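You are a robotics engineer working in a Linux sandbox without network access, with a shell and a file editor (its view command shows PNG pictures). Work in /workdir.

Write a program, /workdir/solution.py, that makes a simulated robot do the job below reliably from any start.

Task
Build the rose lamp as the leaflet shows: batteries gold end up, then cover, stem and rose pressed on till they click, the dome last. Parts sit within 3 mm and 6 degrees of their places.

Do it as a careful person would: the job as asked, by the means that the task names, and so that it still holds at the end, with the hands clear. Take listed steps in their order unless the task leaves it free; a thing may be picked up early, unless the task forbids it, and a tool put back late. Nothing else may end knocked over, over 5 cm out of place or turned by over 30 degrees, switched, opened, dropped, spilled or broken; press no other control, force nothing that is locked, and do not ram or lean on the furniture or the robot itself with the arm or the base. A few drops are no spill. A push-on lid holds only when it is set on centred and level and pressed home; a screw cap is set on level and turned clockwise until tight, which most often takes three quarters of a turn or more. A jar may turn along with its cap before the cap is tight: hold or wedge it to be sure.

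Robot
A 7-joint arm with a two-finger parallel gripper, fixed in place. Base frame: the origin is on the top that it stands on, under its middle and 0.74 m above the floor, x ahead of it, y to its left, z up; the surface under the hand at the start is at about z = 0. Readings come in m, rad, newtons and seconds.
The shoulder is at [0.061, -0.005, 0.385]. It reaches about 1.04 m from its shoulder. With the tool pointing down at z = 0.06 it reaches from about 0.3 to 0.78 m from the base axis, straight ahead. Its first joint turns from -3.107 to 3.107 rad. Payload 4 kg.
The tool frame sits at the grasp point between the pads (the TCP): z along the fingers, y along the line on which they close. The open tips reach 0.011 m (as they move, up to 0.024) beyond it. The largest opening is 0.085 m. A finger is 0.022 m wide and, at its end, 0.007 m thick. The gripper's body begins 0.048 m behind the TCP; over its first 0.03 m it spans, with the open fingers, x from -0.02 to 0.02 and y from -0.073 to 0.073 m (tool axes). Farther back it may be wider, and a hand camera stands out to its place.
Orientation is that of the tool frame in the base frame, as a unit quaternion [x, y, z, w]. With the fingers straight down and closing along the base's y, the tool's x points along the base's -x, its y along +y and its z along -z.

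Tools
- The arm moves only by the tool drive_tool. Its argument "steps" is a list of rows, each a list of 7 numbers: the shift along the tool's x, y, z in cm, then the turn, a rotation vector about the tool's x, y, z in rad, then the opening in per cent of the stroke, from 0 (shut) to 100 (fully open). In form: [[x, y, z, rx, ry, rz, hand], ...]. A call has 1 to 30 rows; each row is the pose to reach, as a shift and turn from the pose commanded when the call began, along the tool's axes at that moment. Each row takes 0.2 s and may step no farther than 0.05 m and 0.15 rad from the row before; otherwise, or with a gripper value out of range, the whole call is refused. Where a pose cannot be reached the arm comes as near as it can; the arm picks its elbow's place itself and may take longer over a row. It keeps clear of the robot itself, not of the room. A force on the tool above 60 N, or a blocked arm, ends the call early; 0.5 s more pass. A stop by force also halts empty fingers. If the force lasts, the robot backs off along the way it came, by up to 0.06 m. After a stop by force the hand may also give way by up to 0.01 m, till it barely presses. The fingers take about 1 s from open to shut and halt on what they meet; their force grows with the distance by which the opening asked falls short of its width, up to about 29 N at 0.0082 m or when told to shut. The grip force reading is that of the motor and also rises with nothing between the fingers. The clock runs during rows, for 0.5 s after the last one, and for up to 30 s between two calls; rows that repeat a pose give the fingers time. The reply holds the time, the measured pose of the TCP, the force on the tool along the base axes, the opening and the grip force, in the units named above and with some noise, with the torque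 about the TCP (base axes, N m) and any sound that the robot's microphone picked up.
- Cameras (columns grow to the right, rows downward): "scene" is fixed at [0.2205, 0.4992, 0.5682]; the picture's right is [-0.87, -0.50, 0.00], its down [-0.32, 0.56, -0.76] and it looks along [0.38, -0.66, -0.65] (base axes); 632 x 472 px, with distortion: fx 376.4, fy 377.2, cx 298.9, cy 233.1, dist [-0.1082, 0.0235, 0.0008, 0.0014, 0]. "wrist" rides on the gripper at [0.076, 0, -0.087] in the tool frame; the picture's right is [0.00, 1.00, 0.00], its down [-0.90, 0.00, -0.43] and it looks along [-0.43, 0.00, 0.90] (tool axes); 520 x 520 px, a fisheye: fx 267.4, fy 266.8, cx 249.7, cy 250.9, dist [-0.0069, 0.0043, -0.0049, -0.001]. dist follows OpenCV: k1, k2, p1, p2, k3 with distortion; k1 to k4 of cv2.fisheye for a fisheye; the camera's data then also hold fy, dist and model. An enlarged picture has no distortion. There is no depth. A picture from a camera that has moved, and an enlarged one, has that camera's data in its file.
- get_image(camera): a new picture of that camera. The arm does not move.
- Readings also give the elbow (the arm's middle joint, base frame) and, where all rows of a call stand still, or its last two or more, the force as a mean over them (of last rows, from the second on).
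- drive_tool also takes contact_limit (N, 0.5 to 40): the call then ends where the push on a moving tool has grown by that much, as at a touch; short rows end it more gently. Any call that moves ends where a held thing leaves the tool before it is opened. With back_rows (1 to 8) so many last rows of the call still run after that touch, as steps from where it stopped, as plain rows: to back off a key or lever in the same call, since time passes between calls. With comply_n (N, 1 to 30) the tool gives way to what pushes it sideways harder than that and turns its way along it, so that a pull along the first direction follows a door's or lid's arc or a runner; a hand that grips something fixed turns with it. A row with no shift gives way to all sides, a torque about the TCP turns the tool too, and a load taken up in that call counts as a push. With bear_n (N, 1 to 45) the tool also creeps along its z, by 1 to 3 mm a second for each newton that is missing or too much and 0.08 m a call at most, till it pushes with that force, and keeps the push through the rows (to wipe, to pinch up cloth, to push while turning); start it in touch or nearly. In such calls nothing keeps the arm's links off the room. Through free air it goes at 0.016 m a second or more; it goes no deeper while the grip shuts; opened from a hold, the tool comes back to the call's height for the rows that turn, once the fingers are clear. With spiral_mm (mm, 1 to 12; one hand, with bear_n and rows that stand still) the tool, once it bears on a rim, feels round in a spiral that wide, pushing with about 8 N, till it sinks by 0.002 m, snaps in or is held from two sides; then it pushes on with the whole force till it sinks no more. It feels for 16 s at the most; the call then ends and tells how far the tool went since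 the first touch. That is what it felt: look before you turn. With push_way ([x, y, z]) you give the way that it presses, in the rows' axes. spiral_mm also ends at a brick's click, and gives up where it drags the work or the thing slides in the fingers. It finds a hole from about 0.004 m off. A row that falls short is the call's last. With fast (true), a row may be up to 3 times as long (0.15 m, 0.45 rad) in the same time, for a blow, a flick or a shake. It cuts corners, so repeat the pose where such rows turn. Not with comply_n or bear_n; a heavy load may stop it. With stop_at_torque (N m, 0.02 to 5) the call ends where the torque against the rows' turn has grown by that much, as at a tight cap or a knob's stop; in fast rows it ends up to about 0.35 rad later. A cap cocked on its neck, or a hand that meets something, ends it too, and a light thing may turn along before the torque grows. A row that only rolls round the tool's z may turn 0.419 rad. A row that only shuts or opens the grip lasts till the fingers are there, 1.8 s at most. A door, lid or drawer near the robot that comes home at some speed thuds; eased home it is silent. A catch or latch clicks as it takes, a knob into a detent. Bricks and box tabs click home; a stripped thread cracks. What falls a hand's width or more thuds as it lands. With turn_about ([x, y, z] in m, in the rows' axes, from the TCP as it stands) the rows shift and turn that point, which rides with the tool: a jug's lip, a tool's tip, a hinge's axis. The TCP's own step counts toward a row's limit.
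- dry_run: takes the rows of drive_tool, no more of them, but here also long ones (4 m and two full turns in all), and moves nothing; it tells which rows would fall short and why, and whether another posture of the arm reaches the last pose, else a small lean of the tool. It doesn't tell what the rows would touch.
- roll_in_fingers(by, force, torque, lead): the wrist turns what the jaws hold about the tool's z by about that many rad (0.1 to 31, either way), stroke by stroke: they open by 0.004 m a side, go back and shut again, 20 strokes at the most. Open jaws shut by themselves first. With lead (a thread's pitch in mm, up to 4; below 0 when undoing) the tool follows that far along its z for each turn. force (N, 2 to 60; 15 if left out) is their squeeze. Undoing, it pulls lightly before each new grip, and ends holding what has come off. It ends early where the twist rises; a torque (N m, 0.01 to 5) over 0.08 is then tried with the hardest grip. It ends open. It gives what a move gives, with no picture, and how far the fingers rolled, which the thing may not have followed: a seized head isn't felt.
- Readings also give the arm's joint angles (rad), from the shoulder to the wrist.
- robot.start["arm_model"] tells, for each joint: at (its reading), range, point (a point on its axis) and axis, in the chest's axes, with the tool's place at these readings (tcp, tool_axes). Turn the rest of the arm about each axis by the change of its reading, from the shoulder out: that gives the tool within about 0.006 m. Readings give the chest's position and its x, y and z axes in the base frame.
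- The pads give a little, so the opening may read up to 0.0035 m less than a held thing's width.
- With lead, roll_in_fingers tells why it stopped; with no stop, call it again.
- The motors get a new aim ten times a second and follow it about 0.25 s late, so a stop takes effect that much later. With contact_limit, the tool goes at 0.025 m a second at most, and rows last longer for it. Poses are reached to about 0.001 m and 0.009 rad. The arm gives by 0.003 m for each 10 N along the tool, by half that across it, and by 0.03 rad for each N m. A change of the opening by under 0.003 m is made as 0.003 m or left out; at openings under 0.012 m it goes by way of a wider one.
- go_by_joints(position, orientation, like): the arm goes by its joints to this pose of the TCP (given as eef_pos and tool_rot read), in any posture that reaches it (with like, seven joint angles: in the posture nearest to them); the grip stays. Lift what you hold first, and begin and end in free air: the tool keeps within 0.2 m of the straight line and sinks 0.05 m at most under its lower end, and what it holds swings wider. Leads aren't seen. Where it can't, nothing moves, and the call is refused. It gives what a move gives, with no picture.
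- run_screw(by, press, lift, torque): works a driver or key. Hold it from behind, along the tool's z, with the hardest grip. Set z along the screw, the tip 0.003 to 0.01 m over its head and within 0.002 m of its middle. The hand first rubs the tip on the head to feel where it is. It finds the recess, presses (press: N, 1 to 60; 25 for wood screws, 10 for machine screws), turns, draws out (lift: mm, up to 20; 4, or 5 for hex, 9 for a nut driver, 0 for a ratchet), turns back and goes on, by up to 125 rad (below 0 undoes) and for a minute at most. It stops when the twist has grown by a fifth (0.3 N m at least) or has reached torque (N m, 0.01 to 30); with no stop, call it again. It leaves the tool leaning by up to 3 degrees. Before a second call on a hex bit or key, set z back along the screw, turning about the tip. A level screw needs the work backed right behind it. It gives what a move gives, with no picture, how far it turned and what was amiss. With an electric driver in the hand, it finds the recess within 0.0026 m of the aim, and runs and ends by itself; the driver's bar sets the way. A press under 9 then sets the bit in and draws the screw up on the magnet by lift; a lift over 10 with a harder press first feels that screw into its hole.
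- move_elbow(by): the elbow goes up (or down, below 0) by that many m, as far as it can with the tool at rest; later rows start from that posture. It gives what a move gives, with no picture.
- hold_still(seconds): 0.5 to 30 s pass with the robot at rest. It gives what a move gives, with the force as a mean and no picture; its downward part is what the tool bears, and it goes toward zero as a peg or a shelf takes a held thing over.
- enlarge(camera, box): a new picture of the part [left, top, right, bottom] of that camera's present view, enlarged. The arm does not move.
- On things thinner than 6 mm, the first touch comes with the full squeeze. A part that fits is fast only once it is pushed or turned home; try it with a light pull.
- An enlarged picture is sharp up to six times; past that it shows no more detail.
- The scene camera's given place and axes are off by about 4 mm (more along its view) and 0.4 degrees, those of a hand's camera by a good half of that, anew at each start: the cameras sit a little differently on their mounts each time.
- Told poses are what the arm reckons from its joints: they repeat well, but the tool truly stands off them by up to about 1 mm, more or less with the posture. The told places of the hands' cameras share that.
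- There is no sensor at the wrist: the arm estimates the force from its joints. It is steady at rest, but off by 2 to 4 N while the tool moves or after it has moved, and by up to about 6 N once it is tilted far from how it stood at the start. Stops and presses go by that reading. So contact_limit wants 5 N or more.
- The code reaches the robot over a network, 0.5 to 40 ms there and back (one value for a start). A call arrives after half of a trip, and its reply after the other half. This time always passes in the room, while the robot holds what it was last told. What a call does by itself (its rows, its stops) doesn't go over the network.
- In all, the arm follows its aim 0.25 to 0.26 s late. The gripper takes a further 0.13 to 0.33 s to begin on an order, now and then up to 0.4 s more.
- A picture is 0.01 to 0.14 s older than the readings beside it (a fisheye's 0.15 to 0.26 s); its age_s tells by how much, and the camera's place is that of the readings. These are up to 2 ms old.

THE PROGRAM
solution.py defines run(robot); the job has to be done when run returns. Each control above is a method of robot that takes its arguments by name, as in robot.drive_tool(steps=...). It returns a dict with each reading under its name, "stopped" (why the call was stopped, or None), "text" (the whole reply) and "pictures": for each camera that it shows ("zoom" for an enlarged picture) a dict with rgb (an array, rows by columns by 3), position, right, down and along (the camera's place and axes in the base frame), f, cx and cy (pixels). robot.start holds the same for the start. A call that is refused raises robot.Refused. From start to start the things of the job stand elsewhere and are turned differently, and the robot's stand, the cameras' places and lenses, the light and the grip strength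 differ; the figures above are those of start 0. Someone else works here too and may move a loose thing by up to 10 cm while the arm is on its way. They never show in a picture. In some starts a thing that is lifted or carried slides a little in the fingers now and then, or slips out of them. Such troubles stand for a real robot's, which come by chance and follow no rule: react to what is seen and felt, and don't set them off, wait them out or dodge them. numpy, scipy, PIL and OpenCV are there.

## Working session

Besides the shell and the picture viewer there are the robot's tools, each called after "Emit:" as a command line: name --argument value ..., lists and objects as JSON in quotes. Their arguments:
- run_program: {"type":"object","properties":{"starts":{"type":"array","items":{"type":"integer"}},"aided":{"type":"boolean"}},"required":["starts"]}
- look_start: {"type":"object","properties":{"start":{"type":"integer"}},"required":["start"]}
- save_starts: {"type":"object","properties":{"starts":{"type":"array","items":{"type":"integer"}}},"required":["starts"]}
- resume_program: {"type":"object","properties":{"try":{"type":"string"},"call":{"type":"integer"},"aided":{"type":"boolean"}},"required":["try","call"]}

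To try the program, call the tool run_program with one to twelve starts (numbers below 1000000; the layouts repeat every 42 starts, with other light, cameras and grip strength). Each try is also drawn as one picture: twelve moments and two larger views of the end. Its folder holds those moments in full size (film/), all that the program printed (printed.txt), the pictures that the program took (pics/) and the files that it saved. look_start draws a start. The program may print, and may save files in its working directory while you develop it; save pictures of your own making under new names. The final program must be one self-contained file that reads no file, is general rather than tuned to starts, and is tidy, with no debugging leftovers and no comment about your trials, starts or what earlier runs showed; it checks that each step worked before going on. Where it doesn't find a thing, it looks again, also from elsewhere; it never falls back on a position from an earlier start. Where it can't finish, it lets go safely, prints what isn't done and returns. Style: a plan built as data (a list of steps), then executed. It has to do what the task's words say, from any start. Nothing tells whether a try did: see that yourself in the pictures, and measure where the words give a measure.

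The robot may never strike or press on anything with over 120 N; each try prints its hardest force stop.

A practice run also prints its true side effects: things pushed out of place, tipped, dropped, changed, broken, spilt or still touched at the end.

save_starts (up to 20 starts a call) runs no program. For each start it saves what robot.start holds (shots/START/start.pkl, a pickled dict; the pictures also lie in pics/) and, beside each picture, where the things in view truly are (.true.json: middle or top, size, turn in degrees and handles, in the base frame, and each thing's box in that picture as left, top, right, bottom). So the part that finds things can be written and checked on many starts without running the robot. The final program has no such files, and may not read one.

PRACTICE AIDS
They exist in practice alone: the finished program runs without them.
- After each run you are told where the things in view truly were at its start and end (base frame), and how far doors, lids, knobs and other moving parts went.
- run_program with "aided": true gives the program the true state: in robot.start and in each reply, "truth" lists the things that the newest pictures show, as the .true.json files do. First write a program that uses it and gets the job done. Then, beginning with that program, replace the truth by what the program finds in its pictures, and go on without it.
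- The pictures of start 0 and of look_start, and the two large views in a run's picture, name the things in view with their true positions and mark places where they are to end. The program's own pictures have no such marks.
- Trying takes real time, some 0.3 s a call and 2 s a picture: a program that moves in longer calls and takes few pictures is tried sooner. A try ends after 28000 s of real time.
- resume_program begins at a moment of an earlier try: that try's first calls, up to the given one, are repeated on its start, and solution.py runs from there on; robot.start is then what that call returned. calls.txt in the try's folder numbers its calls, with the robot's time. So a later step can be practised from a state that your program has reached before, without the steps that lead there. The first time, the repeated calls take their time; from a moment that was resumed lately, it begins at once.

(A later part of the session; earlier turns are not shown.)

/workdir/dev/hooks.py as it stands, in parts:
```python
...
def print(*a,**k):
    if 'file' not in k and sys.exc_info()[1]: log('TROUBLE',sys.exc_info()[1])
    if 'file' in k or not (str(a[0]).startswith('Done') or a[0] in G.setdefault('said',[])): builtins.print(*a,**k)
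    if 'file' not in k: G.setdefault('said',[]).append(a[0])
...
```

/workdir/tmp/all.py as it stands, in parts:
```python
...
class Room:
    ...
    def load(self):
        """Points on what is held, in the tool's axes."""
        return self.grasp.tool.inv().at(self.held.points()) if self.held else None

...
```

```bash
cd /workdir/dev; python3 t_98.py; cat hooks.py; cat load.py; ls ../runs | tail -30; cat ../src/e_kit.py
```

```text
3 [] [605. 225.   0.] -> [607.1001 226.6077  -0.0002] 0.59 3 [0. 0. 0. 0. 0. 0.] yaw 45
11 ['base'] [402.3618 108.3857   0.    ] -> [401.9503 107.6696  -0.0012] 0.23 4 [0. 0. 0. 0. 0. 0.] yaw 4
11 ['base'] [402.8712 108.2601  -0.    ] -> [401.948  107.6704  -0.0012] 0.23 4 [0. 0. 0. 0. 0. 0.] yaw 4
11 ['base'] [395.4323 112.9336   0.    ] -> [393.8994 113.6203   0.0005] 0.17 4 [0. 0. 0. 0. 0. 0.] yaw 3
11 ['base'] [401.948  107.6704  -0.0012] -> [401.0024 109.5124  -0.0012] 0.25 4 [-0.1259 -1.7303 -1.2285  0.8148 -0.7667 -2.6272] yaw 65

# ---- development hooks
import time, traceback, pickle, os
np.set_printoptions(precision=1,suppress=True,linewidth=170)
NAMES={'base':'lamp base','dome':'lamp dome','cover':'battery cover','rose':'lamp rose','leaf':'leaf pick','battery':'battery','stem':'light stem'}
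LOG=open('log.txt','w'); G={'truth':[],'n':0,'t0':time.time(),'pics':0}
def log(*a): print('[%d p%d %.0f/%.0fs]'%(G['n'],G['pics'],G.get('t',0),time.time()-G['t0']),*a,file=LOG,flush=True)
def err(th):
    c=[t for t in G['truth'] if t['name']==NAMES[th.name]]
    if not c: return ''
    t=min(c,key=lambda t:np.linalg.norm(th.centre-t['centre']))
    return 'err%s tilt %.0f/%s yaw %.0f/%s'%(1000*(th.centre-t['centre']),np.degrees(angle_between(th.pose.axis,UP)),t['tilt'],np.degrees(th.pose.yaw if abs(th.pose.axis[2])>.7 else np.arctan2(*th.pose.axis[1::-1])),t['yaw'])
class Spy:
    def __init__(s,r): s.r=r; s.start=r.start; s.Refused=r.Refused; G['truth']=r.start.get('truth',[])
    def __getattr__(s,n):
        f=getattr(s.r,n)
        def g(**k):
            r=f(**k); G['n']+=1; G['t']=r.get('t',G.get('t'))
            if r.get('pictures'): G['pics']+=1
            if r.get('pictures') and 'truth' in r: G['truth']=r['truth']
            if 'elbow' in r and 'arm' in G:
                ch=G['arm'].chain; q=np.array(r['joint angles']); G['stray']=max(G.get('stray',0),ch.stray(q)*(G['n']>12)); R=G['room']
                if R.leaflet: G['gap']=min(G.get('gap',1),Solids(R.fixtures()[-1:]).gap(np.linspace(ch.elbow(q),ch.pose(q).p-ch.hand*ch.pose(q).axis,9)).min())
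            o={a:b for a,b in k.items() if a not in('steps','push_way')}
            if n=='drive_tool' and (o or r['stopped'] or r.get('heard')):
                if 'contact_limit' not in o or r['stopped'] or r.get('heard'):
                    log('     ',n,o,'p',1000*np.array(r['eef_pos']),'F',r['contact_force'],'op %.1f'%(1000*r['opening']),(r['stopped'] or '').split(':',1)[-1].split(';')[0].replace('the force on the tool changed by as much as was asked','touch'),r.get('heard') or '')
            return r
        return g
def hook(cls,name,after=None,before=None):
    f=getattr(cls,name)
    def g(self,*a,**k):
        b=before(self,*a,**k) if before else None
        r=f(self,*a,**k)
        if after: after(self,r,b,*a,**k)
        return r
    setattr(cls,name,g)
_fit=fit_outline
def fit_outline(shape,pose,views,*a,**k):
    p,s=_fit(shape,pose,views,*a,**k); G['share']=s; G['fit']=(pose,p); G.setdefault('fits',[]).append((G['pics'],[n for n in KIT if KIT[n].shape is shape],pose.p,pose.R,p.p,p.R,s,len(views),views[0].mount.copy())); return p,s
def st(s,room): return 'c%.1f lean %.0f roll %.0f ease %.2f op %.0f'%(s.cost,np.degrees(angle_between(s.tool.axis,-UP)),np.degrees(s.tool.R[2,1]),room.chain.ease(s.tool),1000*s.opening)
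def moved(): a,b=G['fit']; return 'share %.2f moved %s rot %s'%(G['share'],1000*(b.p-a.p),np.degrees(turn_of(b.R@a.R.T)))
hook(Scout,'measure',lambda s,r,b,th: log('  measure',th.name,r,'floor',th.floor,'share %.2f'%G.get('share',0),err(th),1000*s.eye.mount if th.name=='base' else ''))
hook(Scout,'find_missing',lambda s,r,b,v: log('  found',len(v),[t.name+str(np.round(1000*t.centre).astype(int)) for t in s.room.things if t not in b],'missing',[n for n in KIT if s.room.missing(n)]),lambda s,v:list(s.room.things))
hook(Scout,'place_board',lambda s,r,b,v: log('  board',len(v),moved()))
hook(Scout,'find_fixtures',lambda s,r,b: log('fixtures',1000*s.room.board.p,np.degrees(s.room.board.yaw),1000*(s.room.board.inv()@s.room.leaflet).p))
hook(Builder,'pick',lambda s,r,b,th,m: log('  picked: last look',moved(),'op %.1f'%(1000*s.arm.opening),'g',s.arm.now['grip_force']),lambda s,th,m: log('  pick',th.name,'w%.0f'%(1000*m.grasp.width),st(m.stance,s.room),'to',1000*m.end.p))
hook(Builder,'check_hold',lambda s,r,b: log('   hold share %.2f'%G['fits'][b[1]][6],'best %.2f'%max(f[6] for f in G['fits'][b[1]:]),'moved',1000*(s.room.grasp.tool.inv().p-b[0].p),'rot',np.degrees(turn_of(s.room.grasp.tool.inv().R@b[0].R.T)),err(s.room.held)),lambda s:(s.room.grasp.tool.inv(),len(G['fits'])))
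hook(Builder,'line_up',lambda s,r,b,step,tool: (G.update(tool=r),log('   base',moved(),err(s.room.base))))
hook(Builder,'insert',lambda s,r,b,step,x: log('  inserted',s.arm.clicked,'left',1000*(s.arm.pose.p-G['tool'].p),'F',s.arm.now['contact_force']),lambda s,step,x: log('  insert',st(x,s.room)))
hook(Builder,'drag',lambda s,r,b,th,a,e: log('  dragged',1000*(s.arm.pose.p-e.p)),lambda s,th,a,e: log('  drag',th.name,1000*a.p,1000*(e.p-a.p)))
hook(Builder,'put_down',None,lambda s,m: log('  put down',st(m.stance,s.room),1000*m.end.p,m.end.axis))
hook(Builder,'inspect',lambda s,r,b,step,th,c=2: log('  seated %.1f %.1f %.1f'%(1000*r[0],1000*r[1],np.degrees(r[2])),'shares %.2f %.2f'%(G['fits'][-2][6],G['fits'][-1][6]),err(th)))

hook(Builder,'perform',None,lambda s,step: log('STEP',step.title))
def true_of(th):
    c=[t for t in G['truth'] if t['name']==NAMES[th.name]]
    return min(c,key=lambda t:np.linalg.norm(th.centre-t['centre'])) if c else None
def side(s,r,b):
    th=s.room.held; t=true_of(th); T=s.arm.pose
    if t:
        d=1000*(np.array(t['centre'])-(T@s.first_hold).at([0,0,th.length/2]))@T.R; a=np.degrees(angle_between((T@s.first_hold).axis,UP))-t['tilt']
        if np.linalg.norm(d)>2.2 or abs(a)>2.5: log('   DRIFT',th.name,d,'%.0f'%a)
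    if SIDE and th.misses<3:
        v=View(s.arm.robot.start['pictures']['scene']); k=G['pics']; c=v.pixels(th.pose.p); h=50
        c=np.clip(c,h,v.size-1-h); s.arm.robot.enlarge(camera='scene',box=[int(x) for x in (*(c-h),*(c+h))])
        G.setdefault('side',[]).append(dict(k=k,name=th.name,tool=(T.p,T.R),hold=(s.first_hold.p,s.first_hold.R),truth=t,mount=s.eye.mount.copy(),op=s.arm.opening,w=s.room.grasp.width,things=[(x.name,x.pose.p,x.pose.R) for x in s.room.things if x is not th]))
SIDE=False
hook(Builder,'check_hold',side)
hook(Arm,'__init__',lambda s,r,b,robot: G.update(arm=s))
hook(Room,'__init__',lambda s,r,b,c: G.update(room=s))
import sys, builtins
def print(*a,**k):
    if 'file' not in k and sys.exc_info()[1]: log('TROUBLE',sys.exc_info()[1])
    if 'file' in k or not (str(a[0]).startswith('Done') or a[0] in G.setdefault('said',[])): builtins.print(*a,**k)
    if 'file' not in k: G.setdefault('said',[]).append(a[0])
_run=run
def run(robot):
    try: _run(Spy(robot))
    finally:
        log('end stray %.3f'%G.get('stray',0),'shelf %.3f'%G.get('gap',0)); pickle.dump(G.get('side'),open('side.pkl','wb')); pickle.dump(G.get('fits'),open('fits.pkl','wb'))
import json,glob,cv2,numpy as np,pickle,sys,os
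def src(*names):
    g={}
    code=''.join(open(f).read() for f in sorted(glob.glob('/workdir/src/*.py')) if not names or os.path.basename(f)[0] in names)
    open('/workdir/tmp/all.py','w').write(code)
    exec(compile(code,'/workdir/tmp/all.py','exec'),g); return g
def data(run,name):
    d=sorted(glob.glob(f'/workdir/runs/{run}*'))[-1]
    f=glob.glob(f'{d}/pics/{name}*.png')[0]
    j=json.load(open(f[:-4]+'.json')); j['rgb']=cv2.imread(f)[:,:,::-1].copy(); return j
def tile(ims,cols,size,out='/workdir/tmp/a.png'):
    r=[]
    for i in ims:
        s=size/max(i.shape[:2]); i=cv2.resize(i,None,fx=s,fy=s,interpolation=cv2.INTER_AREA if s<1 else cv2.INTER_LINEAR)
        o=np.zeros((size,size,3),np.uint8); o[:i.shape[0],:i.shape[1]]=i[:size,:size,::-1]; r.append(o)
    while len(r)%cols: r.append(r[0]*0)
    cv2.imwrite(out,np.vstack([np.hstack(r[i:i+cols]) for i in range(0,len(r),cols)]))
np.set_printoptions(precision=4,suppress=True,linewidth=170)
def overlay(shape,pose,v,blockers=(),col=(0,255,255),im=None):
    im=v.rgb.copy() if im is None else im
    local,n,i,o=shape.outline(v,pose,[*blockers,*v.blockers])
    for p in v.pixels(pose.at(local)): cv2.circle(im,(int(round(p[0]*16)),int(round(p[1]*16))),14,col,-1,cv2.LINE_AA,4)
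    return im
def truth(s):
    out={}
    for f in sorted(glob.glob(f'/workdir/shots/{s}/pics/*.true.json')):
        for t in json.load(open(f))['things']:
            if not any(np.allclose(t['centre'],u['centre']) for u in out.get(t['name'],[])): out.setdefault(t['name'],[]).append(t)
    return out
def start(s): return pickle.load(open(f'/workdir/shots/{s}/start.pkl','rb'))
029_start111
029_start114
029_start43
029_start44
029_start71
029_start84
030_start85
030_start86
030_start87
030_start88
030_start89
030_start90
030_start91
030_start92
030_start93
030_start94
030_start95
030_start96
031_start88
031_start91
031_start92
031_start93
031_start94
031_start96
032_start100
032_start129
032_start133
032_start97
032_start98
032_start99


# ---------------------------------------------------------------- the kit (shapes in mm, from each part's foot)

FELT, DECK, BOARD_TOP = 0.034, 0.040, 0.018
BOARD = np.array([0.1, 0.145, 0.0])  # half its size
BOARD_SHAPE = Shape(*[(colour, skin((-0.1, 0.1, -0.145, 0.145, z), (-0.1, 0.1, -0.145, 0.145, BOARD_TOP), 0.025), 0)
                      for colour, z in (("plywood", 0.0), ("board", BOARD_TOP))])
WELLS = [0.0175 * level(rad(t)) for t in (90, 210, 330)]
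SLOTS = [np.array([x, 0.0, 0.0]) for x in (-0.038, 0.038)]

# colours: those that it is found by; the first of them lies round the height `middle`
# bulk:    blocks (half x, half y, from z, to z) and cylinders (radius, from z, to z) that enclose it
# rests:   each way that it can rest: the tilt, the height of its foot, the turn about its own axis
#          and whether it is steady enough to be put down so
# sockets: the depth of the holes that take it, by the height of their rims
Kind = namedtuple("Kind", "count shape colours middle bulk rests sockets grips")
Rest = namedtuple("Rest", "tilt foot turn steady", defaults=[0, True])

# The pads close on a `width` and should touch between the heights `span`. Their tips stay within the
# heights `window` and, coming from the side, pass the axis by `depth` at most. `turn` (degrees about
# the axis) is the closing line's; None closes on the two ends. The fingers' angle to the axis lies in `pitches`.
Grip = namedtuple("Grip", "width span window depth turn pitches", defaults=[0, (0, 180)])

KIT = {
    "base": Kind(
        1, Shape(barrel("brown", (62, 0), (63, 3), (63, 10), (58, 25.5)), barrel("brown", (47.5, 25.5), (47.5, 34)),
                 disc("green", 47.5, 34), barrel("hole", (26.2, 34), (26.2, 40)), disc("grey", 26.2, 40),
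                 *[disc("hole", 7.4, 40.01, 1, 1000 * well[:2]) for well in WELLS],
                 *[block("hole", (1000 * x - 1.6, -5, 34.01), (1000 * x + 1.6, 5, 34.01), 1) for x, _, _ in SLOTS]),
        ("green", "brown"), 34, [(63, 0, 27), (47.5, 27, 34), (26.2, 34, 40)], [Rest(0, 0)], {}, []),
    "dome": Kind(
        1, Shape(barrel("brass", (52, 0), (52, 4)), disc("glass", 49.5, 4), barrel("gold", (5.9, 121), (4.5, 130)),
                 barrel("gold", (8, 130), (10, 132), (10, 141), (8, 143))),
        ("gold",), 134, [(52, 0, 100), (42, 100, 115), (25, 115, 121), (10, 121, 143)], [Rest(0, 0)], {},
        [Grip(20, (131, 142), (125, 200), 20)]),
    "cover": Kind(
        1, Shape(barrel("green", (29.3, 0), (29.3, 26.8), (27.7, 30.6), (24.8, 34), (14, 36.3)),
                 disc("gold", 5.4, 36.4), disc("dark", 26.8, -0.01, -1)),
        ("green", "gold", "dark"), 18, [(30, 0, 37)], [Rest(0, 0), Rest(90, 30), Rest(180, 37)], {},
        [Grip(60, (8, 28), (10, 30), 20)]),
    "rose": Kind(
        1, Shape(barrel("green", (9, 0), (9, 11)), disc("hole", 2.7, -0.01, -1),
                 barrel("red", (9, 11), (14.5, 13.5), (19.5, 19.5), (21.8, 30), (11, 37), (3, 38))),
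        ("red", "green"), 26, [(9, 0, 11), (21.5, 11, 40)],
        [Rest(0, 0), Rest(59, 7.7), Rest(83, 17.5), Rest(128, 35), Rest(180, 40)], {},
        [Grip(43, (22, 34), (17, 38), 18)]),
    "leaf": Kind(
        2, Shape(sheet("green", [(7.2, 22.8), (10.3, 26.6), (14.2, 31.8), (17.3, 37.8), (19.4, 44.3), (20.1, 50.8),
                                 (19.5, 57.8), (17.7, 64.6), (13.6, 72), (6.8, 67.1), (2.4, 61.3), (0, 57.1)]),
                 block("green", (-2, -7, 12), (2, 7, 26)), block("green", (-1.3, -4.6, 0), (1.3, 4.6, 12))),
        ("green",), 43, [(2, 7, 0, 26), (3, 20, 26, 62), (3, 17, 62, 72)],
        [Rest(90, 2), Rest(72, 4.6, 90), Rest(0, 0, steady=False)], {BOARD_TOP: 12, FELT: 12},
        [Grip(2, (52, 62), (52, 200), 20, 90), Grip(40, (44, 56), (25, 200), 1.7, 0, (0, 60)),
         Grip(14, (13, 22), (-9, 22), 1.7, 0, (70, 180))]),
    "battery": Kind(
        3, Shape(barrel("navy", (6.5, 0), (7, 0.6), (7, 33)), barrel("gold", (7, 33), (7, 48.6)),
                 disc("shine", 6.95, 48.6), barrel("steel", (2.6, 49), (2.6, 50.4))),
        ("gold", "navy"), 41, [(7, 0, 50.5)], [Rest(0, 0), Rest(90, 7), Rest(180, 50.5)], {BOARD_TOP: 14, DECK: 34},
        [Grip(14, (37, 49), (37, 200), 5.5), Grip(14, (12, 44), (12, 48), 5.5), Grip(50.5, None, None, 5.5, None)]),
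    "stem": Kind(
        1, Shape(barrel("steel", (2.3, 0), (2.9, 0.8), (2.9, 11)), barrel("green", (6, 11), (6, 31), (5.5, 33)),
                 barrel("white", (2.5, 33), (2.5, 42.6), (1.5, 43.8))),
        ("green",), 22, [(3, 0, 11), (6, 11, 33), (2.5, 33, 44)],
        [Rest(90, 6), Rest(0, 0, steady=False), Rest(180, 44, steady=False)], {BOARD_TOP: 11},
        [Grip(12, (16, 32), (17, 200), 4.5), Grip(12, (14, 32), (13.5, 200), 4.5), Grip(12, (14, 32), (13.5, 200), 2.5),
         Grip(44, None, None, 4.5, None)]),
}


class Thing:
    """A part of the kit, its pose and the height of what it rests on."""

    def __init__(self, name, pose, floor=0.0):
        self.name, self.kind, self.pose, self.floor = name, KIT[name], pose, floor
        self.seat = None  # its pose on the base, once it is fitted
        self.views = []  # the close pictures that its pose was measured in
        self.misses = 0  # how often it was reached for in vain

    @property
    def middle(self):
        return self.pose.at([0, 0, self.kind.middle / 1000])

    @property
    def length(self):
        return self.kind.bulk[-1][-1] / 1000

    @property
    def centre(self):
        return self.pose.at([0, 0, self.length / 2])

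    @property
    def radius(self):
        """That of a ball round its centre that holds it."""
        return np.hypot(self.length / 2, max(max(piece[:-2]) for piece in self.kind.bulk) / 1000)

    def blocks(self):
        for *half, low, high in self.kind.bulk:
            yield (np.array([-half[0], -half[-1], low]) / 1000, np.array([half[0], half[-1], high]) / 1000,
                   len(half) == 1)

    def solids(self):
        return [solid(self.pose, *piece) for piece in self.blocks()]

    def points(self):
        """Points on its bulk, in its own axes."""
        return np.vstack([skin((-x, x, -y, y, low[2]), (-x, x, -y, y, z), 0.012, rounded)
                          for low, (x, y, z), rounded in self.blocks()])
```

```bash
cd /workdir; cat src/j_job.py
```

```text
# ---------------------------------------------------------------- the job

# gates:  the heights above its seat at which the part's foot passes into something narrow
# forces: the pushes (N) that are tried in turn to bring it home
Step = namedtuple("Step", "title part seat gates forces clicks")

PLAN = [
    *[Step("put battery %d in, gold end up" % k, "battery", Pose(well + 0.006 * UP), (0.034,), (7,), False)
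      for k, well in enumerate(WELLS, 1)],
    Step("press the cover on", "cover", Pose(FELT * UP), (0.023, 0.006), (16, 20, 24), True),
    Step("press the stem on", "stem", Pose(0.060 * UP), (0.011,), (14, 18, 22), True),
    *[Step("push leaf %d into its slot" % k, "leaf", Pose(slot + 0.022 * UP), (0.012,), (9, 12), False)
      for k, slot in enumerate(SLOTS, 1)],
    Step("press the rose on", "rose", Pose(0.093 * UP), (0.011,), (14, 18, 22), True),
    Step("set the dome over it all", "dome", Pose(0.027 * UP), (0.108, 0.007), (5,), False),
]
TRIES = 4  # after so many misses, a part is moved elsewhere and taken anew


class Builder:
    """Carries out the steps of the plan."""

    def __init__(self, robot):
        self.scout = Scout(robot)
        self.arm, self.eye, self.room = self.scout.arm, self.scout.eye, self.scout.room
        self.first_hold = None  # the held part's pose in the tool's axes, as it was picked up

    def seat(self, step):
        if self.room.base is None:
            raise Trouble("the base is not to be found")
        return self.room.base.pose @ step.seat

    def fetch(self, step):
        """Picks up a part for a step. Where it can't be got at, picks up what is in the way or draws the part out."""
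        room, seat = self.room, self.seat(step)

        def effort(thing):
            away = np.linalg.norm((thing.centre - seat.p)[:2])
            if away < 0.07:
                return away
            move = Planner(room, thing).move(thing.pose, seat)
            return 1 + move.cost if move else np.inf

        if not room.loose(step.part):
            raise Trouble("no %s is to be found" % step.part)
        thing = min(room.loose(step.part), key=effort)
        near = [other for other in room.things if other.seat is None and other is not thing
                and np.linalg.norm(other.centre - thing.centre) < other.radius + thing.radius + 0.03]
        if not all(self.scout.measure(other) for other in [other for other in near if not other.views] + [thing]):
            raise Trouble("a part is no longer where it was")
        for slack in (0.0, 0.0015, 0.003) if thing.misses < TRIES or thing.name == "dome" else ():
            move = Planner(room, thing, slack=slack).next_move(seat)
            if move:
                return self.pick(thing, move)
            for other in near:
                if other.name not in ("base", "leaf") and Planner(room, thing, other, slack).next_move(seat):
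                    move = Planner(room, other, slack=slack).next_move(None)
                    if move:
                        return self.pick(other, move)
        thing.misses = 0
        way = thing.name != "dome" and Planner(room, thing).drag()
        if not way:
            raise Trouble("the %s can't be got at" % step.part)
        self.drag(thing, *way)

    def drag(self, thing, start, end):
        """Draws a part along with the shut fingertips on top of it."""
        arm, shift = self.arm, end.p - start.p
        self.room.drags.append(shift)
        self.scout.travel(start.raised(HOP))
        arm.grip(0.0)
        arm.feel(start.raised(-0.01), 5, 0.001)
        arm.bear(6, [arm.pose] * 20)
        arm.bear(6, line(arm.pose, arm.pose.moved(shift), 0.004))
        thing.pose, thing.views = thing.pose.moved(shift), []
        self.back_off()

    def is_clear(self, tool, gap):
        """Whether the hand, with its load or else with narrowed fingers, has this much room at a pose."""
        room = self.room
        return room.clearance(Solids(room.solids()), tool, self.arm.opening if room.held else NARROW, room.load()) > gap

    def pick(self, thing, move):
        """Takes a last look at a part from just above it, grips it, checks the grip and lifts it."""
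        arm, room, scout = self.arm, self.room, self.scout
        hold = move.stance.tool.inv() @ thing.pose
        thing.misses += 1
        over = [move.stance.tool.raised(HOP + more) for more in (0.0, 0.02, 0.04)]
        scout.travel(next((pose for pose in over if self.is_clear(pose, 0.004)), over[-1]))
        arm.grip(move.stance.opening)
        view = self.eye.zoom(thing.centre, thing.radius + 0.015)
        if not scout.is_there(thing, view):
            raise Trouble("the %s is no longer where it was" % thing.name)
        scout.refit(thing, thing.views + [view], 0.003)
        tool = thing.pose @ hold.inv()
        arm.settle(tool.raised(HOP - 0.01))
        arm.feel(tool, 7, 0.002)
        if arm.pose.p[2] > tool.p[2] + 0.002:
            raise Trouble("the fingers met something beside the %s" % thing.name)
        tips = tool.at([[side * PAD, 0, tip_reach(move.grasp.width)] for side in (-1, 1)])
        if tips[:, 2].min() < thing.floor + 0.001:  # a flat part: the tips have to slide on what it lies on
            arm.feel(tool.raised(-0.005), 5, 0.0005)
            swing_out = tip_reach(move.grasp.width) - tip_reach(move.stance.opening)
            arm.go(arm.pose.raised(-swing_out * tool.axis[2] - 0.0003))
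        miss = arm.pose.inv() @ tool
        width = arm.grip(0.0)
        if not max(0.001, move.grasp.width - 0.005) < width < move.grasp.width + 0.004:
            arm.grip(move.stance.opening)
            raise Trouble("the fingers did not shut on the %s" % thing.name)
        hold = Pose(miss.p * [1, 0, 1], rot_y(turn_of(miss.R)[1])) @ hold
        if thing.name == "leaf" and thing.pose.p[2] < BOARD_TOP - 0.01 < thing.floor:
            room.slots.append(room.board.inv() @ thing.pose)
        room.held, room.grasp = thing, Grasp(hold.inv(), move.grasp.width, 0.0)
        self.first_hold, thing.misses, arm.clicked = hold, 0, False
        arm.follow(room.ascent(arm.pose, arm.pose.p[2] + HOP, 0.005)[1:])

    def check_hold(self):
        """Looks how the part sits in the fingers, where it may have slid or turned."""
        room, tool = self.room, self.arm.pose
        thing = room.held
        held = tool @ room.grasp.tool.inv()
        view = self.eye.zoom(held.at([0, 0, min(thing.length / 2, 0.025)]), min(thing.radius, 0.055) + 0.012)
        pads = tool @ Pose([0, 0, tip_reach(room.grasp.width) - 0.008])
        turns = [0.0] if room.grasp.width < 0.005 else [0.0, 0.2, -0.2, 0.45, -0.45]  # an edge shows no turn
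        starts = [pads @ Pose([0, 0, 0], rot_y(turn)) @ pads.inv() @ held.raised(-slide)
                  for slide, turn in product((0.0, 0.006), turns)]
        leeway = [0.001, 0.0003, 0.001, 0.005, 0.02, 0.005]
        fits = [fit_outline(thing.kind.shape, start, [view], leeway, pads, 0.004, room.screens(thing))
                for start in [tool @ self.first_hold] + starts]
        thing.pose = max(fits, key=lambda fit: fit[1] + 0.25 * (fit is fits[0]))[0]
        room.grasp = room.grasp._replace(tool=thing.pose.inv() @ tool)

    def tool_for(self, target, near):
        """The tool pose, close to a given one, that brings the held part to a target."""
        hold = self.room.grasp.tool.inv()
        if self.room.held.name == "leaf":
            R = max(target.R @ turns_about_z(2) @ hold.R.T, key=lambda axes: np.sum(axes * near.R))
        else:
            R = swing((near @ hold).axis, target.axis) @ near.R
        return Pose(target.p - R @ hold.p, R)

    def line_up(self, step, tool):
        """Looks at the base and the held part together. Gives the tool's pose with the part in its seat."""
        room, scout = self.room, self.scout
        before = room.base.pose
        self.check_hold()
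        share = scout.refit(room.base, [scout.masked(self.eye.zoom(before.at(FELT * UP), 0.07))], 0.004)
        if share < 0.3 or np.linalg.norm(room.base.pose.p - before.p) > 0.004:
            room.set_base(before)
            scout.measure(room.base)
            raise Trouble("the base is no longer where it was")
        # Seen from low down, a shift along the line of sight can't be told from a change of height.
        sight = unit(before.p - self.arm.pose.at(CAMERA.p)) * [1, 1, 0]
        room.set_base(room.base.pose.moved(-sight * (sight @ (room.base.pose.p - before.p))))
        goal = self.tool_for(self.seat(step), tool)
        if np.linalg.norm(goal.p - tool.p) > 0.005 or angle_between(goal.axis, tool.axis) > 0.08:
            raise Trouble("the %s has slid in the fingers" % step.part)
        return goal

    def hover(self, step, tool, gate):
        """Brings the held part's foot to just above a gate. Gives the tool's pose with the part in its seat."""
        arm, room = self.arm, self.room
        if arm.feel(tool.raised(gate + 0.004), 7, 0.002):
            early = arm.pose.p[2] - tool.p[2] - gate
            if early < 0.012:
                self.first_hold = arm.pose.inv() @ (arm.pose @ room.grasp.tool.inv()).raised(-early)
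                room.grasp = room.grasp._replace(tool=self.first_hold.inv())
            raise Trouble("the %s touched down early" % step.part)
        tool = self.line_up(step, tool)
        arm.settle(tool.raised(gate + 0.003))
        return tool

    def tap_in(self, tool, across, depth):
        """Finds a slot by touching down step by step across it. A leaf that is held by its edges would only
        swivel if it were slid about."""
        arm = self.arm
        for k in sorted(range(-5, 6), key=abs):
            aside = tool.moved(0.0007 * k * across)
            arm.settle(aside.raised(depth + 0.003))
            arm.feel(aside.raised(-0.001), 5, 0.0006)
            if arm.pose.p[2] < tool.p[2] + depth - 0.0035:
                return
            arm.go(aside.raised(depth + 0.003))
        raise Trouble("the leaf's tab does not find the slot")

    def insert(self, step, stance):
        """Lowers the held part into its seat and pushes it home."""
        arm = self.arm
        self.scout.travel(stance.tool.raised(step.gates[0] + 0.02))
        tool = self.line_up(step, stance.tool)
        for gate in step.gates:
            tool = self.hover(step, tool, gate)
        entered = tool.p[2] + np.clip(step.gates[-1] - 0.0035, 0.0025, 0.012)
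        arm.clicked = False
        if step.part == "leaf" and self.room.grasp.width > 0.005:
            self.tap_in(tool, self.seat(step).R[:, 0], step.gates[-1])
        else:
            arm.feel(tool.raised(-0.001), 9, 0.001)
        for force in step.forces:
            if not arm.clicked and arm.pose.p[2] > entered:
                arm.bear(step.forces[0], spiral_mm=4)
            if not arm.clicked:
                arm.bear(force)
            if not step.clicks and arm.pose.p[2] < tool.p[2] + 0.001:
                break
        if not arm.clicked and arm.pose.p[2] > max(entered, tool.p[2] + 0.004):
            self.room.base.views = []
            raise Trouble("the %s does not go in" % step.part)
        if step.part == "stem" and not arm.clicked and arm.pose.p[2] < tool.p[2] + 0.002:
            self.room.held.misses = TRIES
            raise Trouble("the stem goes in without a click, so it may be upside down")

    def release(self, opening):
        arm, room = self.arm, self.room
        room.held.pose = arm.pose @ room.grasp.tool.inv()
        room.held.misses = 0
        room.held = room.grasp = None
        arm.grip(opening)
        self.back_off()

    def back_off(self):
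        """Goes straight up from the work and narrows the empty fingers."""
        for height in (HOP, 0.02, 0.02):
            if not self.is_clear(self.arm.pose, 0.012):
                self.scout.rise(height)
        if self.room.held is None:
            self.arm.asked = NARROW

    def put_down(self, move):
        """Puts the held part on the table or, if it is a leaf, back into the board."""
        arm, thing = self.arm, self.room.held
        floor = BOARD_TOP * self.room.may_rest(move.end.p, BOARD_TOP)
        self.scout.travel(move.stance.tool.raised(HOP))
        self.check_hold()
        tool = self.tool_for(move.end, move.stance.tool)
        arm.settle(tool.raised(0.016))
        if floor:
            self.tap_in(tool, move.end.R[:, 0], thing.kind.sockets[floor] / 1000)
        else:
            arm.feel(tool.raised(-0.002), 5, 0.0007)
        self.release(move.stance.opening)
        thing.pose, thing.floor, thing.views = move.end, floor, []

    def set_down(self):
        """Lowers the held part onto whatever is under it and lets go of it there."""
        arm = self.arm
        self.room.held.views = []
        arm.feel(arm.pose.raised(-arm.pose.p[2]), 5, 0.002)
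        self.release(arm.opening + 0.01)

    def place_for(self, seat):
        """The best move for the held part, or None."""
        moves = (Planner(self.room, self.room.held, slack=slack).next_move(seat) for slack in (0.002, 0.005))
        return next(filter(None, moves), None)

    def press_down(self, step, thing):
        """Presses on a part's top with the shut fingers till it clicks."""
        arm = self.arm
        top = Grasp(Pose([0, 0, thing.length + tip_reach(0)], aim(0)), 0.0, 0.0)
        stance = Planner(self.room, thing).stance(top, self.seat(step))
        if stance:
            self.scout.travel(stance.tool.raised(0.025))
            arm.grip(0.0)
            arm.feel(stance.tool.raised(-0.002), 9, 0.001)
            for force in (*step.forces, 30):
                if not arm.clicked:
                    arm.bear(force)
            self.back_off()

    def inspect(self, step, thing, count=2):
        """Looks how a part sits. Gives how far it is beside its seat, how far above it, and its tilt."""
        room, scout = self.room, self.scout
        thing.pose = self.seat(step)
        point = thing.middle if thing.kind.sockets else thing.centre
        views = scout.close_views(thing, point, thing.radius + 0.015, count)
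        if not views:
            raise Trouble("the %s can't be seen from anywhere" % thing.name)
        scout.refit(room.base, [self.eye.zoom(room.base.centre, 0.075)], 0.004)
        seat = self.seat(step)
        leeway = [0.002, 0.002, 0.003, 0.04, 0.04, 0.04 if thing.name == "leaf" else 1e-4]
        fits = [fit_outline(thing.kind.shape, start, views, leeway, start, 0.006, room.screens(thing))
                for start in (seat, seat.raised(step.gates[-1] / 2))]
        thing.pose, share = max(fits, key=lambda fit: fit[1] + 0.1 * (fit is fits[0]))
        off = thing.centre - seat.at([0, 0, thing.length / 2])
        return (np.hypot(*off[:2]), off[2], angle_between(thing.pose.axis, UP)) if share > 0.18 else (np.inf,) * 3

    def deliver(self, step):
        """Takes the held part to its seat or, for a new grasp, to the table."""
        room = self.room
        thing = room.held
        seat = self.seat(step) if thing.name == step.part else None
        thing.misses += 1
        move = self.place_for(seat if thing.misses <= TRIES else None)
        if move is None:
            self.set_down()
            raise Trouble("there was no good place for the %s as it was held" % thing.name)
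        if move.end is not seat:
            return self.put_down(move)
        self.insert(step, move.stance)
        thing.seat = step.seat
        self.release(move.stance.opening)

    def confirm(self, step, thing):
        """Makes sure that a part has clicked or, if it has no catch, sits within 3 mm and 6 degrees of its place."""
        arm = self.arm
        for count in (2, 4):
            beside, above, tilt = self.inspect(step, thing, count)
            if step.clicks and not arm.clicked and beside < 0.006 and tilt < rad(15):
                self.press_down(step, thing)
            if arm.clicked if step.clicks else np.hypot(beside, above) < 0.003 and tilt < rad(6):
                thing.pose = self.seat(step)
                return
        thing.seat, thing.floor, thing.views = None, max(thing.kind.sockets, default=0.0), []
        raise Trouble("the %s does not sit right" % thing.name)

    def recover(self, step):
        """After a mishap: finds out whether the hand still holds its part, and gets clear of the work.
        A part that was lost right over its seat is looked for there first."""
        arm, room, thing = self.arm, self.room, self.room.held
        arm.now = arm.robot.hold_still(seconds=1.0)
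        if thing and arm.opening < room.grasp.width / 2:
            room.held = room.grasp = None
            if thing.name == step.part and room.base and np.linalg.norm((thing.pose.p - self.seat(step).p)[:2]) < 0.01:
                thing.seat, thing.pose = step.seat, self.seat(step)
            else:
                room.things.remove(thing)
        self.back_off()

    def perform(self, step):
        """Works at one step, trying again after mishaps, till its part is seen or heard to be in place."""
        room = self.room
        room.dead_ends, room.drags, mishap = [], [], False
        for _ in range(20):
            if self.arm.knocks > 3:
                raise Trouble("something is in the arm's way")
            if self.scout.searches > 2:
                raise Trouble("the %s is not to be found" % " and the ".join(filter(room.missing, KIT)))
            try:
                if mishap:
                    self.recover(step)
                    mishap = False
                placed = [thing for thing in room.things if thing.seat is step.seat]
                if placed:
                    return self.confirm(step, placed[0])
                if room.base and not room.base.views:
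                    self.scout.measure(room.base)
                if room.held is None or room.base is None:
                    self.scout.take_stock()
                if room.held is None:
                    self.fetch(step)
                if room.held:
                    self.deliver(step)
            except (Trouble, self.arm.robot.Refused) as trouble:
                print("%s: %s" % (step.title, trouble))
                mishap = True
        raise Trouble("it failed too often")

    def let_go(self, step):
        """Gives up a step: puts down what is still held, on the free table or else right under the hand."""
        try:
            self.recover(step)
            move = self.room.held and self.place_for(None)
            if move:
                self.put_down(move)
        finally:
            if self.room.held:
                self.set_down()


def run(robot):
    builder, to_do = Builder(robot), list(PLAN)
    try:
        while to_do:
            builder.perform(to_do[0])
            print("Done:", to_do.pop(0).title)
    except Trouble as trouble:
        print("Stopped: %s. Not done: %s." % (trouble, "; ".join(step.title for step in to_do)))
    try:
        if to_do:
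            builder.let_go(to_do[0])
        builder.scout.rise(0.25 - builder.arm.pose.p[2])
    except (Trouble, robot.Refused) as trouble:
        print("The hand could not get clear: %s." % trouble)
```

```bash
cd /workdir/dev; cat > t_cal.py <<'E'
from rp import *
import sys
rows=[]
for d in sorted(glob.glob('/workdir/runs/0[23]*')):
    try: F=pickle.load(open(d+'/fits.pkl','rb'))
    except Exception as e: continue
    if not F: continue
    f=next((f for f in F if np.any(f[8]!=0)),None)
    if f is None: continue
    print(d.split('/')[-1],f[0],f[1],'%.2f'%f[6],f[7],np.round(1000*f[8],1),'moved',np.round(1000*(f[4]-f[2]),1))
E
python3 t_cal.py | sort -k4 -n | head -150; cat ../runs/032_start98/log.txt | head -30
```

```text
032_start98 11 ['base'] 0.25 4 [-0.1 -1.7 -1.2  0.8 -0.8 -2.6] moved [-0.9  1.8  0. ]
024_start47 11 ['base'] 0.72 4 [-0.5  2.5  1.   7.6 -2.4 -1.5] moved [ 0.7 -0.8  0. ]
025_start47 11 ['base'] 0.72 4 [-0.8  2.5  1.   8.  -1.   1.1] moved [ 0.6 -0.7  0. ]
030_start91 11 ['base'] 0.73 4 [ 1.6 -1.7  2.6  4.3 -1.8  3. ] moved [ 0.6 -0.7  0. ]
031_start91 11 ['base'] 0.76 4 [ 1.6 -1.6  2.6  4.7 -2.1  1. ] moved [ 0.7 -0.6  0. ]
032_start133 11 ['base'] 0.76 4 [ 3.3  2.8 -0.3  4.7 -1.  -1.5] moved [ 2.7  2.2 -0. ]
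020_start27 11 ['base'] 0.77 4 [-1.8 -2.1  1.2  9.3 -3.8  0.5] moved [-1.4  3.8 -0. ]
023_start17 11 ['base'] 0.77 4 [ 0.8  2.7  1.2 11.   0.9  4.2] moved [-0.8 -1.1 -0. ]
023_start47 11 ['base'] 0.77 4 [-0.3  2.1  0.7  5.6 -2.6 -1. ] moved [ 0.4 -1.   0. ]
030_start89 11 ['base'] 0.77 4 [ 1.8  3.8  1.7  6.7 -3.7 -0.7] moved [-0.2 -2.9 -0. ]
027_start56 11 ['base'] 0.78 4 [ 0.5  1.2  6.8  2.1 -0.6  8.6] moved [-1.5  0.3 -0. ]
021_start17 11 ['base'] 0.79 4 [0.8 2.4 1.4 9.6 0.7 3.8] moved [-0.6 -1.1 -0. ]
023_start68 11 ['base'] 0.79 4 [-0.3  1.2  8.4  3.7 -1.8  0.5] moved [-1.9 -1.4 -0. ]
024_start58 11 ['base'] 0.79 4 [ 0.5  0.9  1.3  8.4 -4.7  5.2] moved [ 0.1  0.1 -0. ]
028_start56 15 ['base'] 0.79 4 [0.3 1.6 7.  4.1 0.6 9.7] moved [-2.5 -0.7 -0. ]
029_start101 11 ['base'] 0.79 4 [ 1.3  2.9  3.1  6.1 -4.5  4.9] moved [-1.7 -1.9  0. ]
029_start84 11 ['base'] 0.79 4 [-0.8  1.6  7.9  2.9  0.9  0.3] moved [-3.1 -1.1 -0. ]
020_start17 15 ['base'] 0.80 4 [0.5 1.1 1.4 1.7 3.5 4.6] moved [-0.5 -1.3 -0. ]
020_start22 11 ['base'] 0.80 4 [-3.   1.2  7.2  0.5  5.1 -4.9] moved [-1.4 -1.6 -0. ]
020_start26 11 ['base'] 0.80 4 [-0.1  2.3  3.   8.1 -0.6 -0.7] moved [-1.2 -0.3 -0. ]
021_start20 11 ['base'] 0.80 4 [ 3.7  1.3  5.1  3.4 -3.2  4.8] moved [ 1.3  1.  -0. ]
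023_start46 15 ['base'] 0.80 4 [ 1.7  0.6  0.6  0.9 -2.6 -1. ] moved [0.3 0.8 0. ]
023_start58 11 ['base'] 0.80 4 [ 0.3  0.8  1.2  7.3 -4.2  6.9] moved [ 0.   0.1 -0. ]
023_start66 11 ['base'] 0.80 4 [ 1.7  1.3  5.5  4.8 -2.3  4.8] moved [-0.9  0.7  0. ]
024_start55 11 ['base'] 0.80 4 [ 2.6  3.1  3.9  4.1 -1.5  0.9] moved [ 2.3 -1.5 -0. ]
025_start44 11 ['base'] 0.80 4 [ 1.6 -0.3  6.5  4.2 -3.9 -0.1] moved [-0.8 -1.4 -0. ]
025_start58 11 ['base'] 0.80 4 [ 0.2  0.8  1.3  7.6 -3.4  7. ] moved [0.1 0.  0. ]
027_start49 11 ['base'] 0.80 4 [ 2.6 -1.3  3.4  6.3 -1.1  1.9] moved [-2.   1.8 -0. ]
029_start104 11 ['base'] 0.80 4 [ 1.7  0.1  4.8  5.7 -2.8  2.8] moved [0.  0.1 0. ]
030_start86 11 ['base'] 0.80 4 [ 1.1  2.   0.2  7.  -6.3  5.1] moved [-0.1 -0.4 -0. ]
030_start88 15 ['base'] 0.80 4 [-1.8  0.7  3.8  5.3  4.1  7.6] moved [ 0.1 -0.2 -0. ]
030_start90 15 ['base'] 0.80 4 [ 1.1 -1.9  5.3  6.3 -6.5  1.3] moved [ 0.5 -0.4  0. ]
020_start19 11 ['base'] 0.81 4 [-2.8  0.   8.1  3.7  3.4 -6.6] moved [-0.4 -0.6 -0. ]
021_start70 11 ['base'] 0.81 4 [-0.9 -0.8  2.6 -0.2 -3.2  0.5] moved [ 0.7  0.4 -0. ]
023_start49 11 ['base'] 0.81 4 [ 2.7 -1.1  3.5  7.4 -1.   2.5] moved [-2.   1.7 -0. ]
024_start44 11 ['base'] 0.81 4 [ 1.7 -0.8  6.4  1.3 -4.4  1.7] moved [-0.4 -1.2 -0. ]
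024_start48 11 ['base'] 0.81 4 [0.5 0.9 0.9 5.9 2.6 0.2] moved [-0.3 -0.2 -0. ]
024_start51 11 ['base'] 0.81 4 [ 0.3  3.3 -1.3  5.5  1.8  6.2] moved [-1.4  0.3  0. ]
024_start52 11 ['base'] 0.81 4 [-0.7  2.6 -0.9  4.  -4.   6.5] moved [-0.6 -1.5  0. ]
024_start71 11 ['base'] 0.81 4 [-0.7 -0.   2.5 -0.4 -1.3 -2.2] moved [ 0.5 -0.3  0. ]
027_start57 11 ['base'] 0.81 4 [ 1.2 -0.4  3.7  3.8  0.4 -0.4] moved [ 0.1 -0.1 -0. ]
029_start103 11 ['base'] 0.81 4 [-0.3  1.5 -0.1  2.  -1.6 -0.7] moved [-0.   0.6  0. ]
029_start111 11 ['base'] 0.81 4 [ 1.1  3.   3.6 -0.7 -6.3  1.2] moved [ 3.2 -1.4  0. ]
029_start43 11 ['base'] 0.81 4 [ 0.7  3.2  0.6 -3.2 -3.3  5.8] moved [ 2.3 -2.7 -0. ]
020_start29 11 ['base'] 0.82 4 [ 0.6 -2.   4.   1.7 -3.   3.1] moved [-0.  1.  0.]
023_start43 11 ['base'] 0.82 4 [-0.3  3.1  0.6 -3.2  2.5  3. ] moved [ 2.2 -2.8 -0. ]
024_start43 11 ['base'] 0.82 4 [ 0.3  3.4  0.6 -2.2 -1.5  2.4] moved [ 2.2 -2.8 -0. ]
025_start43 16 ['base'] 0.82 4 [ 0.1  3.1  0.5 -3.7  0.3  0.9] moved [-1.7 -2.2 -0. ]
025_start52 11 ['base'] 0.82 4 [-0.8  2.7 -0.8  4.2 -3.3  6.3] moved [ 1.6  1.3 -0. ]
027_start45 11 ['base'] 0.82 4 [ 0.7 -0.6  5.   4.6 -4.3  2.8] moved [0.2 0.1 0. ]
027_start46 11 ['base'] 0.82 4 [ 1.8  0.8  0.5  1.5 -2.6  3.8] moved [-0.3  1.   0. ]
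028_start46 11 ['base'] 0.82 4 [ 1.6  0.5  0.5  0.1 -1.8  2.6] moved [-0.1  1.2  0. ]
029_start44 11 ['base'] 0.82 4 [ 1.8 -1.1  6.3 -0.1 -4.3  1.3] moved [-0.4 -1.  -0. ]
030_start94 11 ['base'] 0.82 4 [ 3.1 -0.1 -0.5  5.5 -4.1  8.1] moved [0.6 2.7 0. ]
032_start100 11 ['base'] 0.82 4 [-2.6  0.3 -1.6  5.2 -3.1  1.2] moved [ 1.5  2.8 -0. ]
032_start99 11 ['base'] 0.82 4 [ 1.8  0.1  5.2  0.8 -7.7  5.8] moved [-1.1 -0.3  0. ]
020_start11 10 ['base'] 0.83 4 [-1.8 -0.9  4.1 -2.7  2.2  0.9] moved [ 0.2 -0.2  0. ]
020_start21 11 ['base'] 0.83 4 [ 0.3  1.8  2.2  2.8 -2.6 -2.3] moved [-0.5 -1.4 -0. ]
021_start1 11 ['base'] 0.83 4 [ 1.5  0.7  0.4  6.3 -4.2 -1.6] moved [ 0.1  0.7 -0. ]
021_start30 11 ['base'] 0.83 4 [-3.2  1.7  3.8  3.2  4.1  2.7] moved [ 0.6  1.  -0. ]
021_start50 11 ['base'] 0.83 4 [ 1.1  1.   0.4  4.9 -6.2  2.6] moved [ 0.1 -0.2  0. ]
023_start60 11 ['base'] 0.83 4 [-0.5 -1.3 -1.5  2.7 -3.1  0.3] moved [1.5 1.7 0. ]
023_start71 11 ['base'] 0.83 4 [-0.4  0.3  2.6  1.1 -3.5  4. ] moved [ 0.5 -0.3  0. ]
025_start71 11 ['base'] 0.83 4 [-0.7  0.6  2.4  2.  -2.8  2.6] moved [ 0.7 -0.5 -0. ]
027_start44 11 ['base'] 0.83 4 [ 1.4 -0.5  6.5  2.6 -2.8  0.3] moved [-0.8 -1.3  0. ]
027_start50 11 ['base'] 0.83 4 [ 0.7  0.8  0.6  3.8 -4.9  1.5] moved [ 0.1 -0.2  0. ]
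027_start60 11 ['base'] 0.83 4 [-0.1 -1.  -1.5  4.2 -4.5  2.4] moved [1.4 1.5 0. ]
028_start45 11 ['base'] 0.83 4 [-0.  -0.9  5.1  3.8 -0.  -0.8] moved [ 0.4  0.1 -0. ]
029_start105 11 ['base'] 0.83 4 [ 1.6 -1.1  4.4  5.9 -1.7  4.3] moved [-0.8 -0.3 -0. ]
029_start106 11 ['base'] 0.83 4 [ 0.4 -1.1  5.8 -1.8 -9.3  2.3] moved [ 0.8 -0.4 -0. ]
029_start109 11 ['base'] 0.83 4 [ 1.7 -0.5  4.4  2.4 -6.6  2.1] moved [ 0.3 -0.2  0. ]
029_start114 11 ['base'] 0.83 4 [-0.1  0.4  1.7  0.7 -5.6  4.9] moved [ 0.5 -0.9  0. ]
030_start87 11 ['base'] 0.83 4 [-0.3  1.1 -0.2  4.4  0.5  6.5] moved [-0.  -0.1 -0. ]
030_start92 11 ['base'] 0.83 4 [-1.   1.  -0.1  2.8 -2.5 -3.3] moved [ 1.   0.1 -0. ]
031_start92 11 ['base'] 0.83 4 [-0.7  1.  -0.   2.5 -3.9 -2.1] moved [ 0.5 -0.8 -0. ]
031_start94 11 ['base'] 0.83 4 [ 2.8 -0.1 -0.5  5.2 -2.5  5.1] moved [0.8 2.6 0. ]
032_start129 11 ['base'] 0.83 4 [-1.7  1.5  5.1  9.6 -6.5  7.9] moved [-0.1  0.9  0. ]
032_start97 11 ['base'] 0.83 4 [-0.5  1.4  0.5  2.9  9.6 -2.8] moved [-0.4  0.9 -0. ]
020_start16 11 ['base'] 0.84 4 [ 0.6 -0.1  2.6  3.5 -2.8  1.3] moved [0.3 0.  0. ]
020_start18 11 ['base'] 0.84 4 [-1.5  2.3  9.3  2.9  1.3  0.6] moved [ 0.9 -1.2 -0. ]
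021_start2 11 ['base'] 0.84 4 [ 2.2  0.1  2.7  3.1 -4.7 -3. ] moved [ 0.1 -0.4 -0. ]
021_start42 11 ['base'] 0.84 4 [-3.2  1.3  2.8  3.5 -1.1 -3.9] moved [-3.2  1.1 -0. ]
021_start45 11 ['base'] 0.84 4 [ 0.6 -1.   5.2  3.4 -3.8  1.9] moved [0.2 0.2 0. ]
024_start60 11 ['base'] 0.84 4 [-0.5 -1.2 -1.5  2.1 -2.1  2.6] moved [1.3 1.4 0. ]
025_start60 11 ['base'] 0.84 4 [-0.5 -1.5 -1.6  1.1 -2.9  1.5] moved [1.5 1.6 0. ]
029_start71 11 ['base'] 0.84 4 [-0.6  0.3  2.5  0.8 -2.2  1.4] moved [ 0.6 -0.4  0. ]
030_start96 11 ['base'] 0.84 4 [ 2.6  1.1  5.5  6.1 -4.5  0.6] moved [-0.5 -0.2  0. ]
031_start88 11 ['base'] 0.84 4 [-0.9  1.   3.7  6.7 -0.1  6. ] moved [-0.4 -1.1 -0. ]
020_start24 11 ['base'] 0.85 4 [ 0.4  2.2  3.6  1.2 -1.4 -1.2] moved [-0.2 -2.  -0. ]
021_start27 11 ['base'] 0.85 4 [-1.3 -2.1  1.5  9.5 -6.4  4.9] moved [-3.5 -1.1 -0. ]
021_start29 11 ['base'] 0.85 4 [ 0.  -1.4  4.   5.  -0.2  1.6] moved [-0.2 -0.1 -0. ]
024_start54 11 ['base'] 0.85 4 [-0.2 -0.7 -0.1  3.7 -4.4 -0.9] moved [ 1.2  1.1 -0. ]
030_start85 11 ['base'] 0.85 4 [-0.4  1.9  3.3  4.1 -1.2 -5. ] moved [ 1.3 -1.7  0. ]
030_start93 11 ['base'] 0.85 4 [ 1.1  2.   1.4  1.1 -4.1  4. ] moved [-1.9 -0.   0. ]
020_start25 11 ['base'] 0.86 4 [-0.7 -1.9 -1.8  2.3 -0.9  0.3] moved [-2.1  2.3 -0. ]
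021_start65 11 ['base'] 0.86 4 [ 3.9 -0.1  1.6  3.   5.5  1.5] moved [ 4.2 -2.9 -0. ]
023_start65 11 ['base'] 0.86 4 [ 4.3 -0.3  1.7  0.7  2.8  2.2] moved [ 4. -3.  0.]
024_start53 11 ['base'] 0.87 4 [ 1.5  2.6  4.4  4.  -3.   5.2] moved [ 1.1 -1.2  0. ]
030_start95 11 ['base'] 0.87 4 [-1.2  2.2  4.7 -0.3 -2.   2.7] moved [ 1.  -3.6 -0. ]
031_start93 15 ['base'] 0.87 4 [-0.3  2.2  1.3  2.5  3.2 -0.5] moved [ 1.6 -1.3  0. ]
023_start53 11 ['base'] 0.88 4 [ 1.5  2.3  4.4  3.1 -3.   2.5] moved [-1.3  1.7 -0. ]
025_start53 11 ['base'] 0.88 4 [ 2.1  2.8  4.4  5.8 -5.9  5. ] moved [-1.5  1.6 -0. ]
031_start96 15 ['base'] 0.89 4 [ 1.7  1.   5.4  4.8 -0.  -0.6] moved [-0.5 -0.2 -0. ]
[0 p0 0/0s] STEP put battery 1 in, gold end up
[16 p3 20/12s]   board 3 share 0.59 moved [ 2.1  1.6 -0. ] rot [ 0.   0.  -0.4]
[16 p3 20/12s] fixtures [607.1 226.6  -0. ] 44.56973153430061 [-100.3 -170.1    0. ]
[47 p11 79/75s]   measure base True floor 0.0 share 0.25 err[ 1.  -2.5 -0. ] tilt 0/0 yaw 65/-115.0 [-0.1 -1.7 -1.2  0.8 -0.8 -2.6]
[63 p15 110/93s]   measure dome True floor 0.0 share 0.39 err[ 0.6 -2.7 -0.5] tilt 0/0 yaw -0/-56.0 
[79 p19 137/113s]   measure battery False floor 0.0 share 0.28 err[-1.1  2.   0.2] tilt 0/0 yaw 0/118.0 
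[79 p19 137/113s]   found 7 ['base[401 110  20]', 'dome[427 -52  71]', 'cover[648 132  36]', 'rose[691 371  18]', 'leaf[669 253  42]', 'leaf[632 211  42]', 'battery[448 402  25]', 'battery[458 302  25]', 'stem[545 228  29]'] missing ['battery']
[94 p24 162/132s]   measure battery True floor 0.0 share 0.21 err[-0.  -0.2  8.1] tilt 1/0 yaw 0/151.0 
[94 p24 162/132s]   found 1 ['battery[626 383  33]'] missing []
[102 p26 180/145s]   measure battery True floor 0.0 share 0.25 err[ 0.2 -1.2  7.8] tilt 1/0 yaw -0/61.0 
[102 p26 180/145s]   pick battery w14 c0.1 lean 9 roll -0 ease 0.82 op 30 to [385.1 116.9   6. ]
[113 p27 197/153s]   picked: last look share 0.20 moved [ 0.4  0.6 -0. ] rot [-0.  0.  0.] op 14.0 g 31.9
[113 p27 197/153s]   insert c0.1 lean 10 roll 0 ease 0.34 op 30
[116 p28 202/157s]    hold share 0.30 best 0.47 moved [-0.1  0.3  1.7] rot [-0.  -1.3  0. ] err[ 0.1 -1.   5. ] tilt 2/2 yaw -72/-10.0
[116 p28 202/157s]    DRIFT battery [ 1.5 -0.5  6.7] -1
[138 p33 234/186s]   measure base True floor 0.0 share 0.23 err[ 2.5 -0.7  0. ] tilt 0/0 yaw 65/-115.0 [-0.1 -1.7 -1.2  0.8 -0.8 -2.6]
[138 p33 234/186s] TROUBLE the base is no longer where it was
[139 p33 240/189s]   insert c0.1 lean 9 roll -0 ease 0.31 op 30
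[142 p34 245/193s]    hold share 0.32 best 0.42 moved [-0.5  0.4 -0. ] rot [-0.2 -0.3  0. ] err[-0.4 -0.6  6. ] tilt 1/1 yaw -65/-4.0
[142 p34 245/193s]    DRIFT battery [1.6 0.2 7.4] 0
[164 p39 276/223s]   measure base True floor 0.0 share 0.23 err[ 2.4 -0.5  0. ] tilt 0/0 yaw 65/-115.0 [-0.1 -1.7 -1.2  0.8 -0.8 -2.6]
[164 p39 276/223s] TROUBLE the base is no longer where it was
[165 p39 283/225s]   insert c0.1 lean 9 roll -0 ease 0.30 op 30
[170 p40 291/231s]    hold share 0.22 best 0.41 moved [0.2 0.1 0.2] rot [-0.  0.  0.] err[-0.1 -1.1  6.3] tilt 0/1 yaw -70/-9.0
[170 p40 291/231s]    DRIFT battery [ 1.8 -0.4  7.9] 1
[189 p45 322/265s]   measure base True floor 0.0 share 0.26 err[-3.6 -1.9  0. ] tilt 0/0 yaw -115/-115.0 [-0.1 -1.7 -1.2  0.8 -0.8 -2.6]
[189 p45 322/265s] TROUBLE the base is no longer where it was
[190 p45 331/267s]   insert c0.1 lean 9 roll -0 ease 0.35 op 30
[193 p46 334/270s]    hold share 0.08 best 0.39 moved [-1.5  0.6  4.9] rot [-0.  -0.6  0. ] err[-1.6 -2.6  1.6] tilt 1/1 yaw -65/-4.0
[193 p46 334/270s]    DRIFT battery [ 1.7 -0.6  7.7] 0
```

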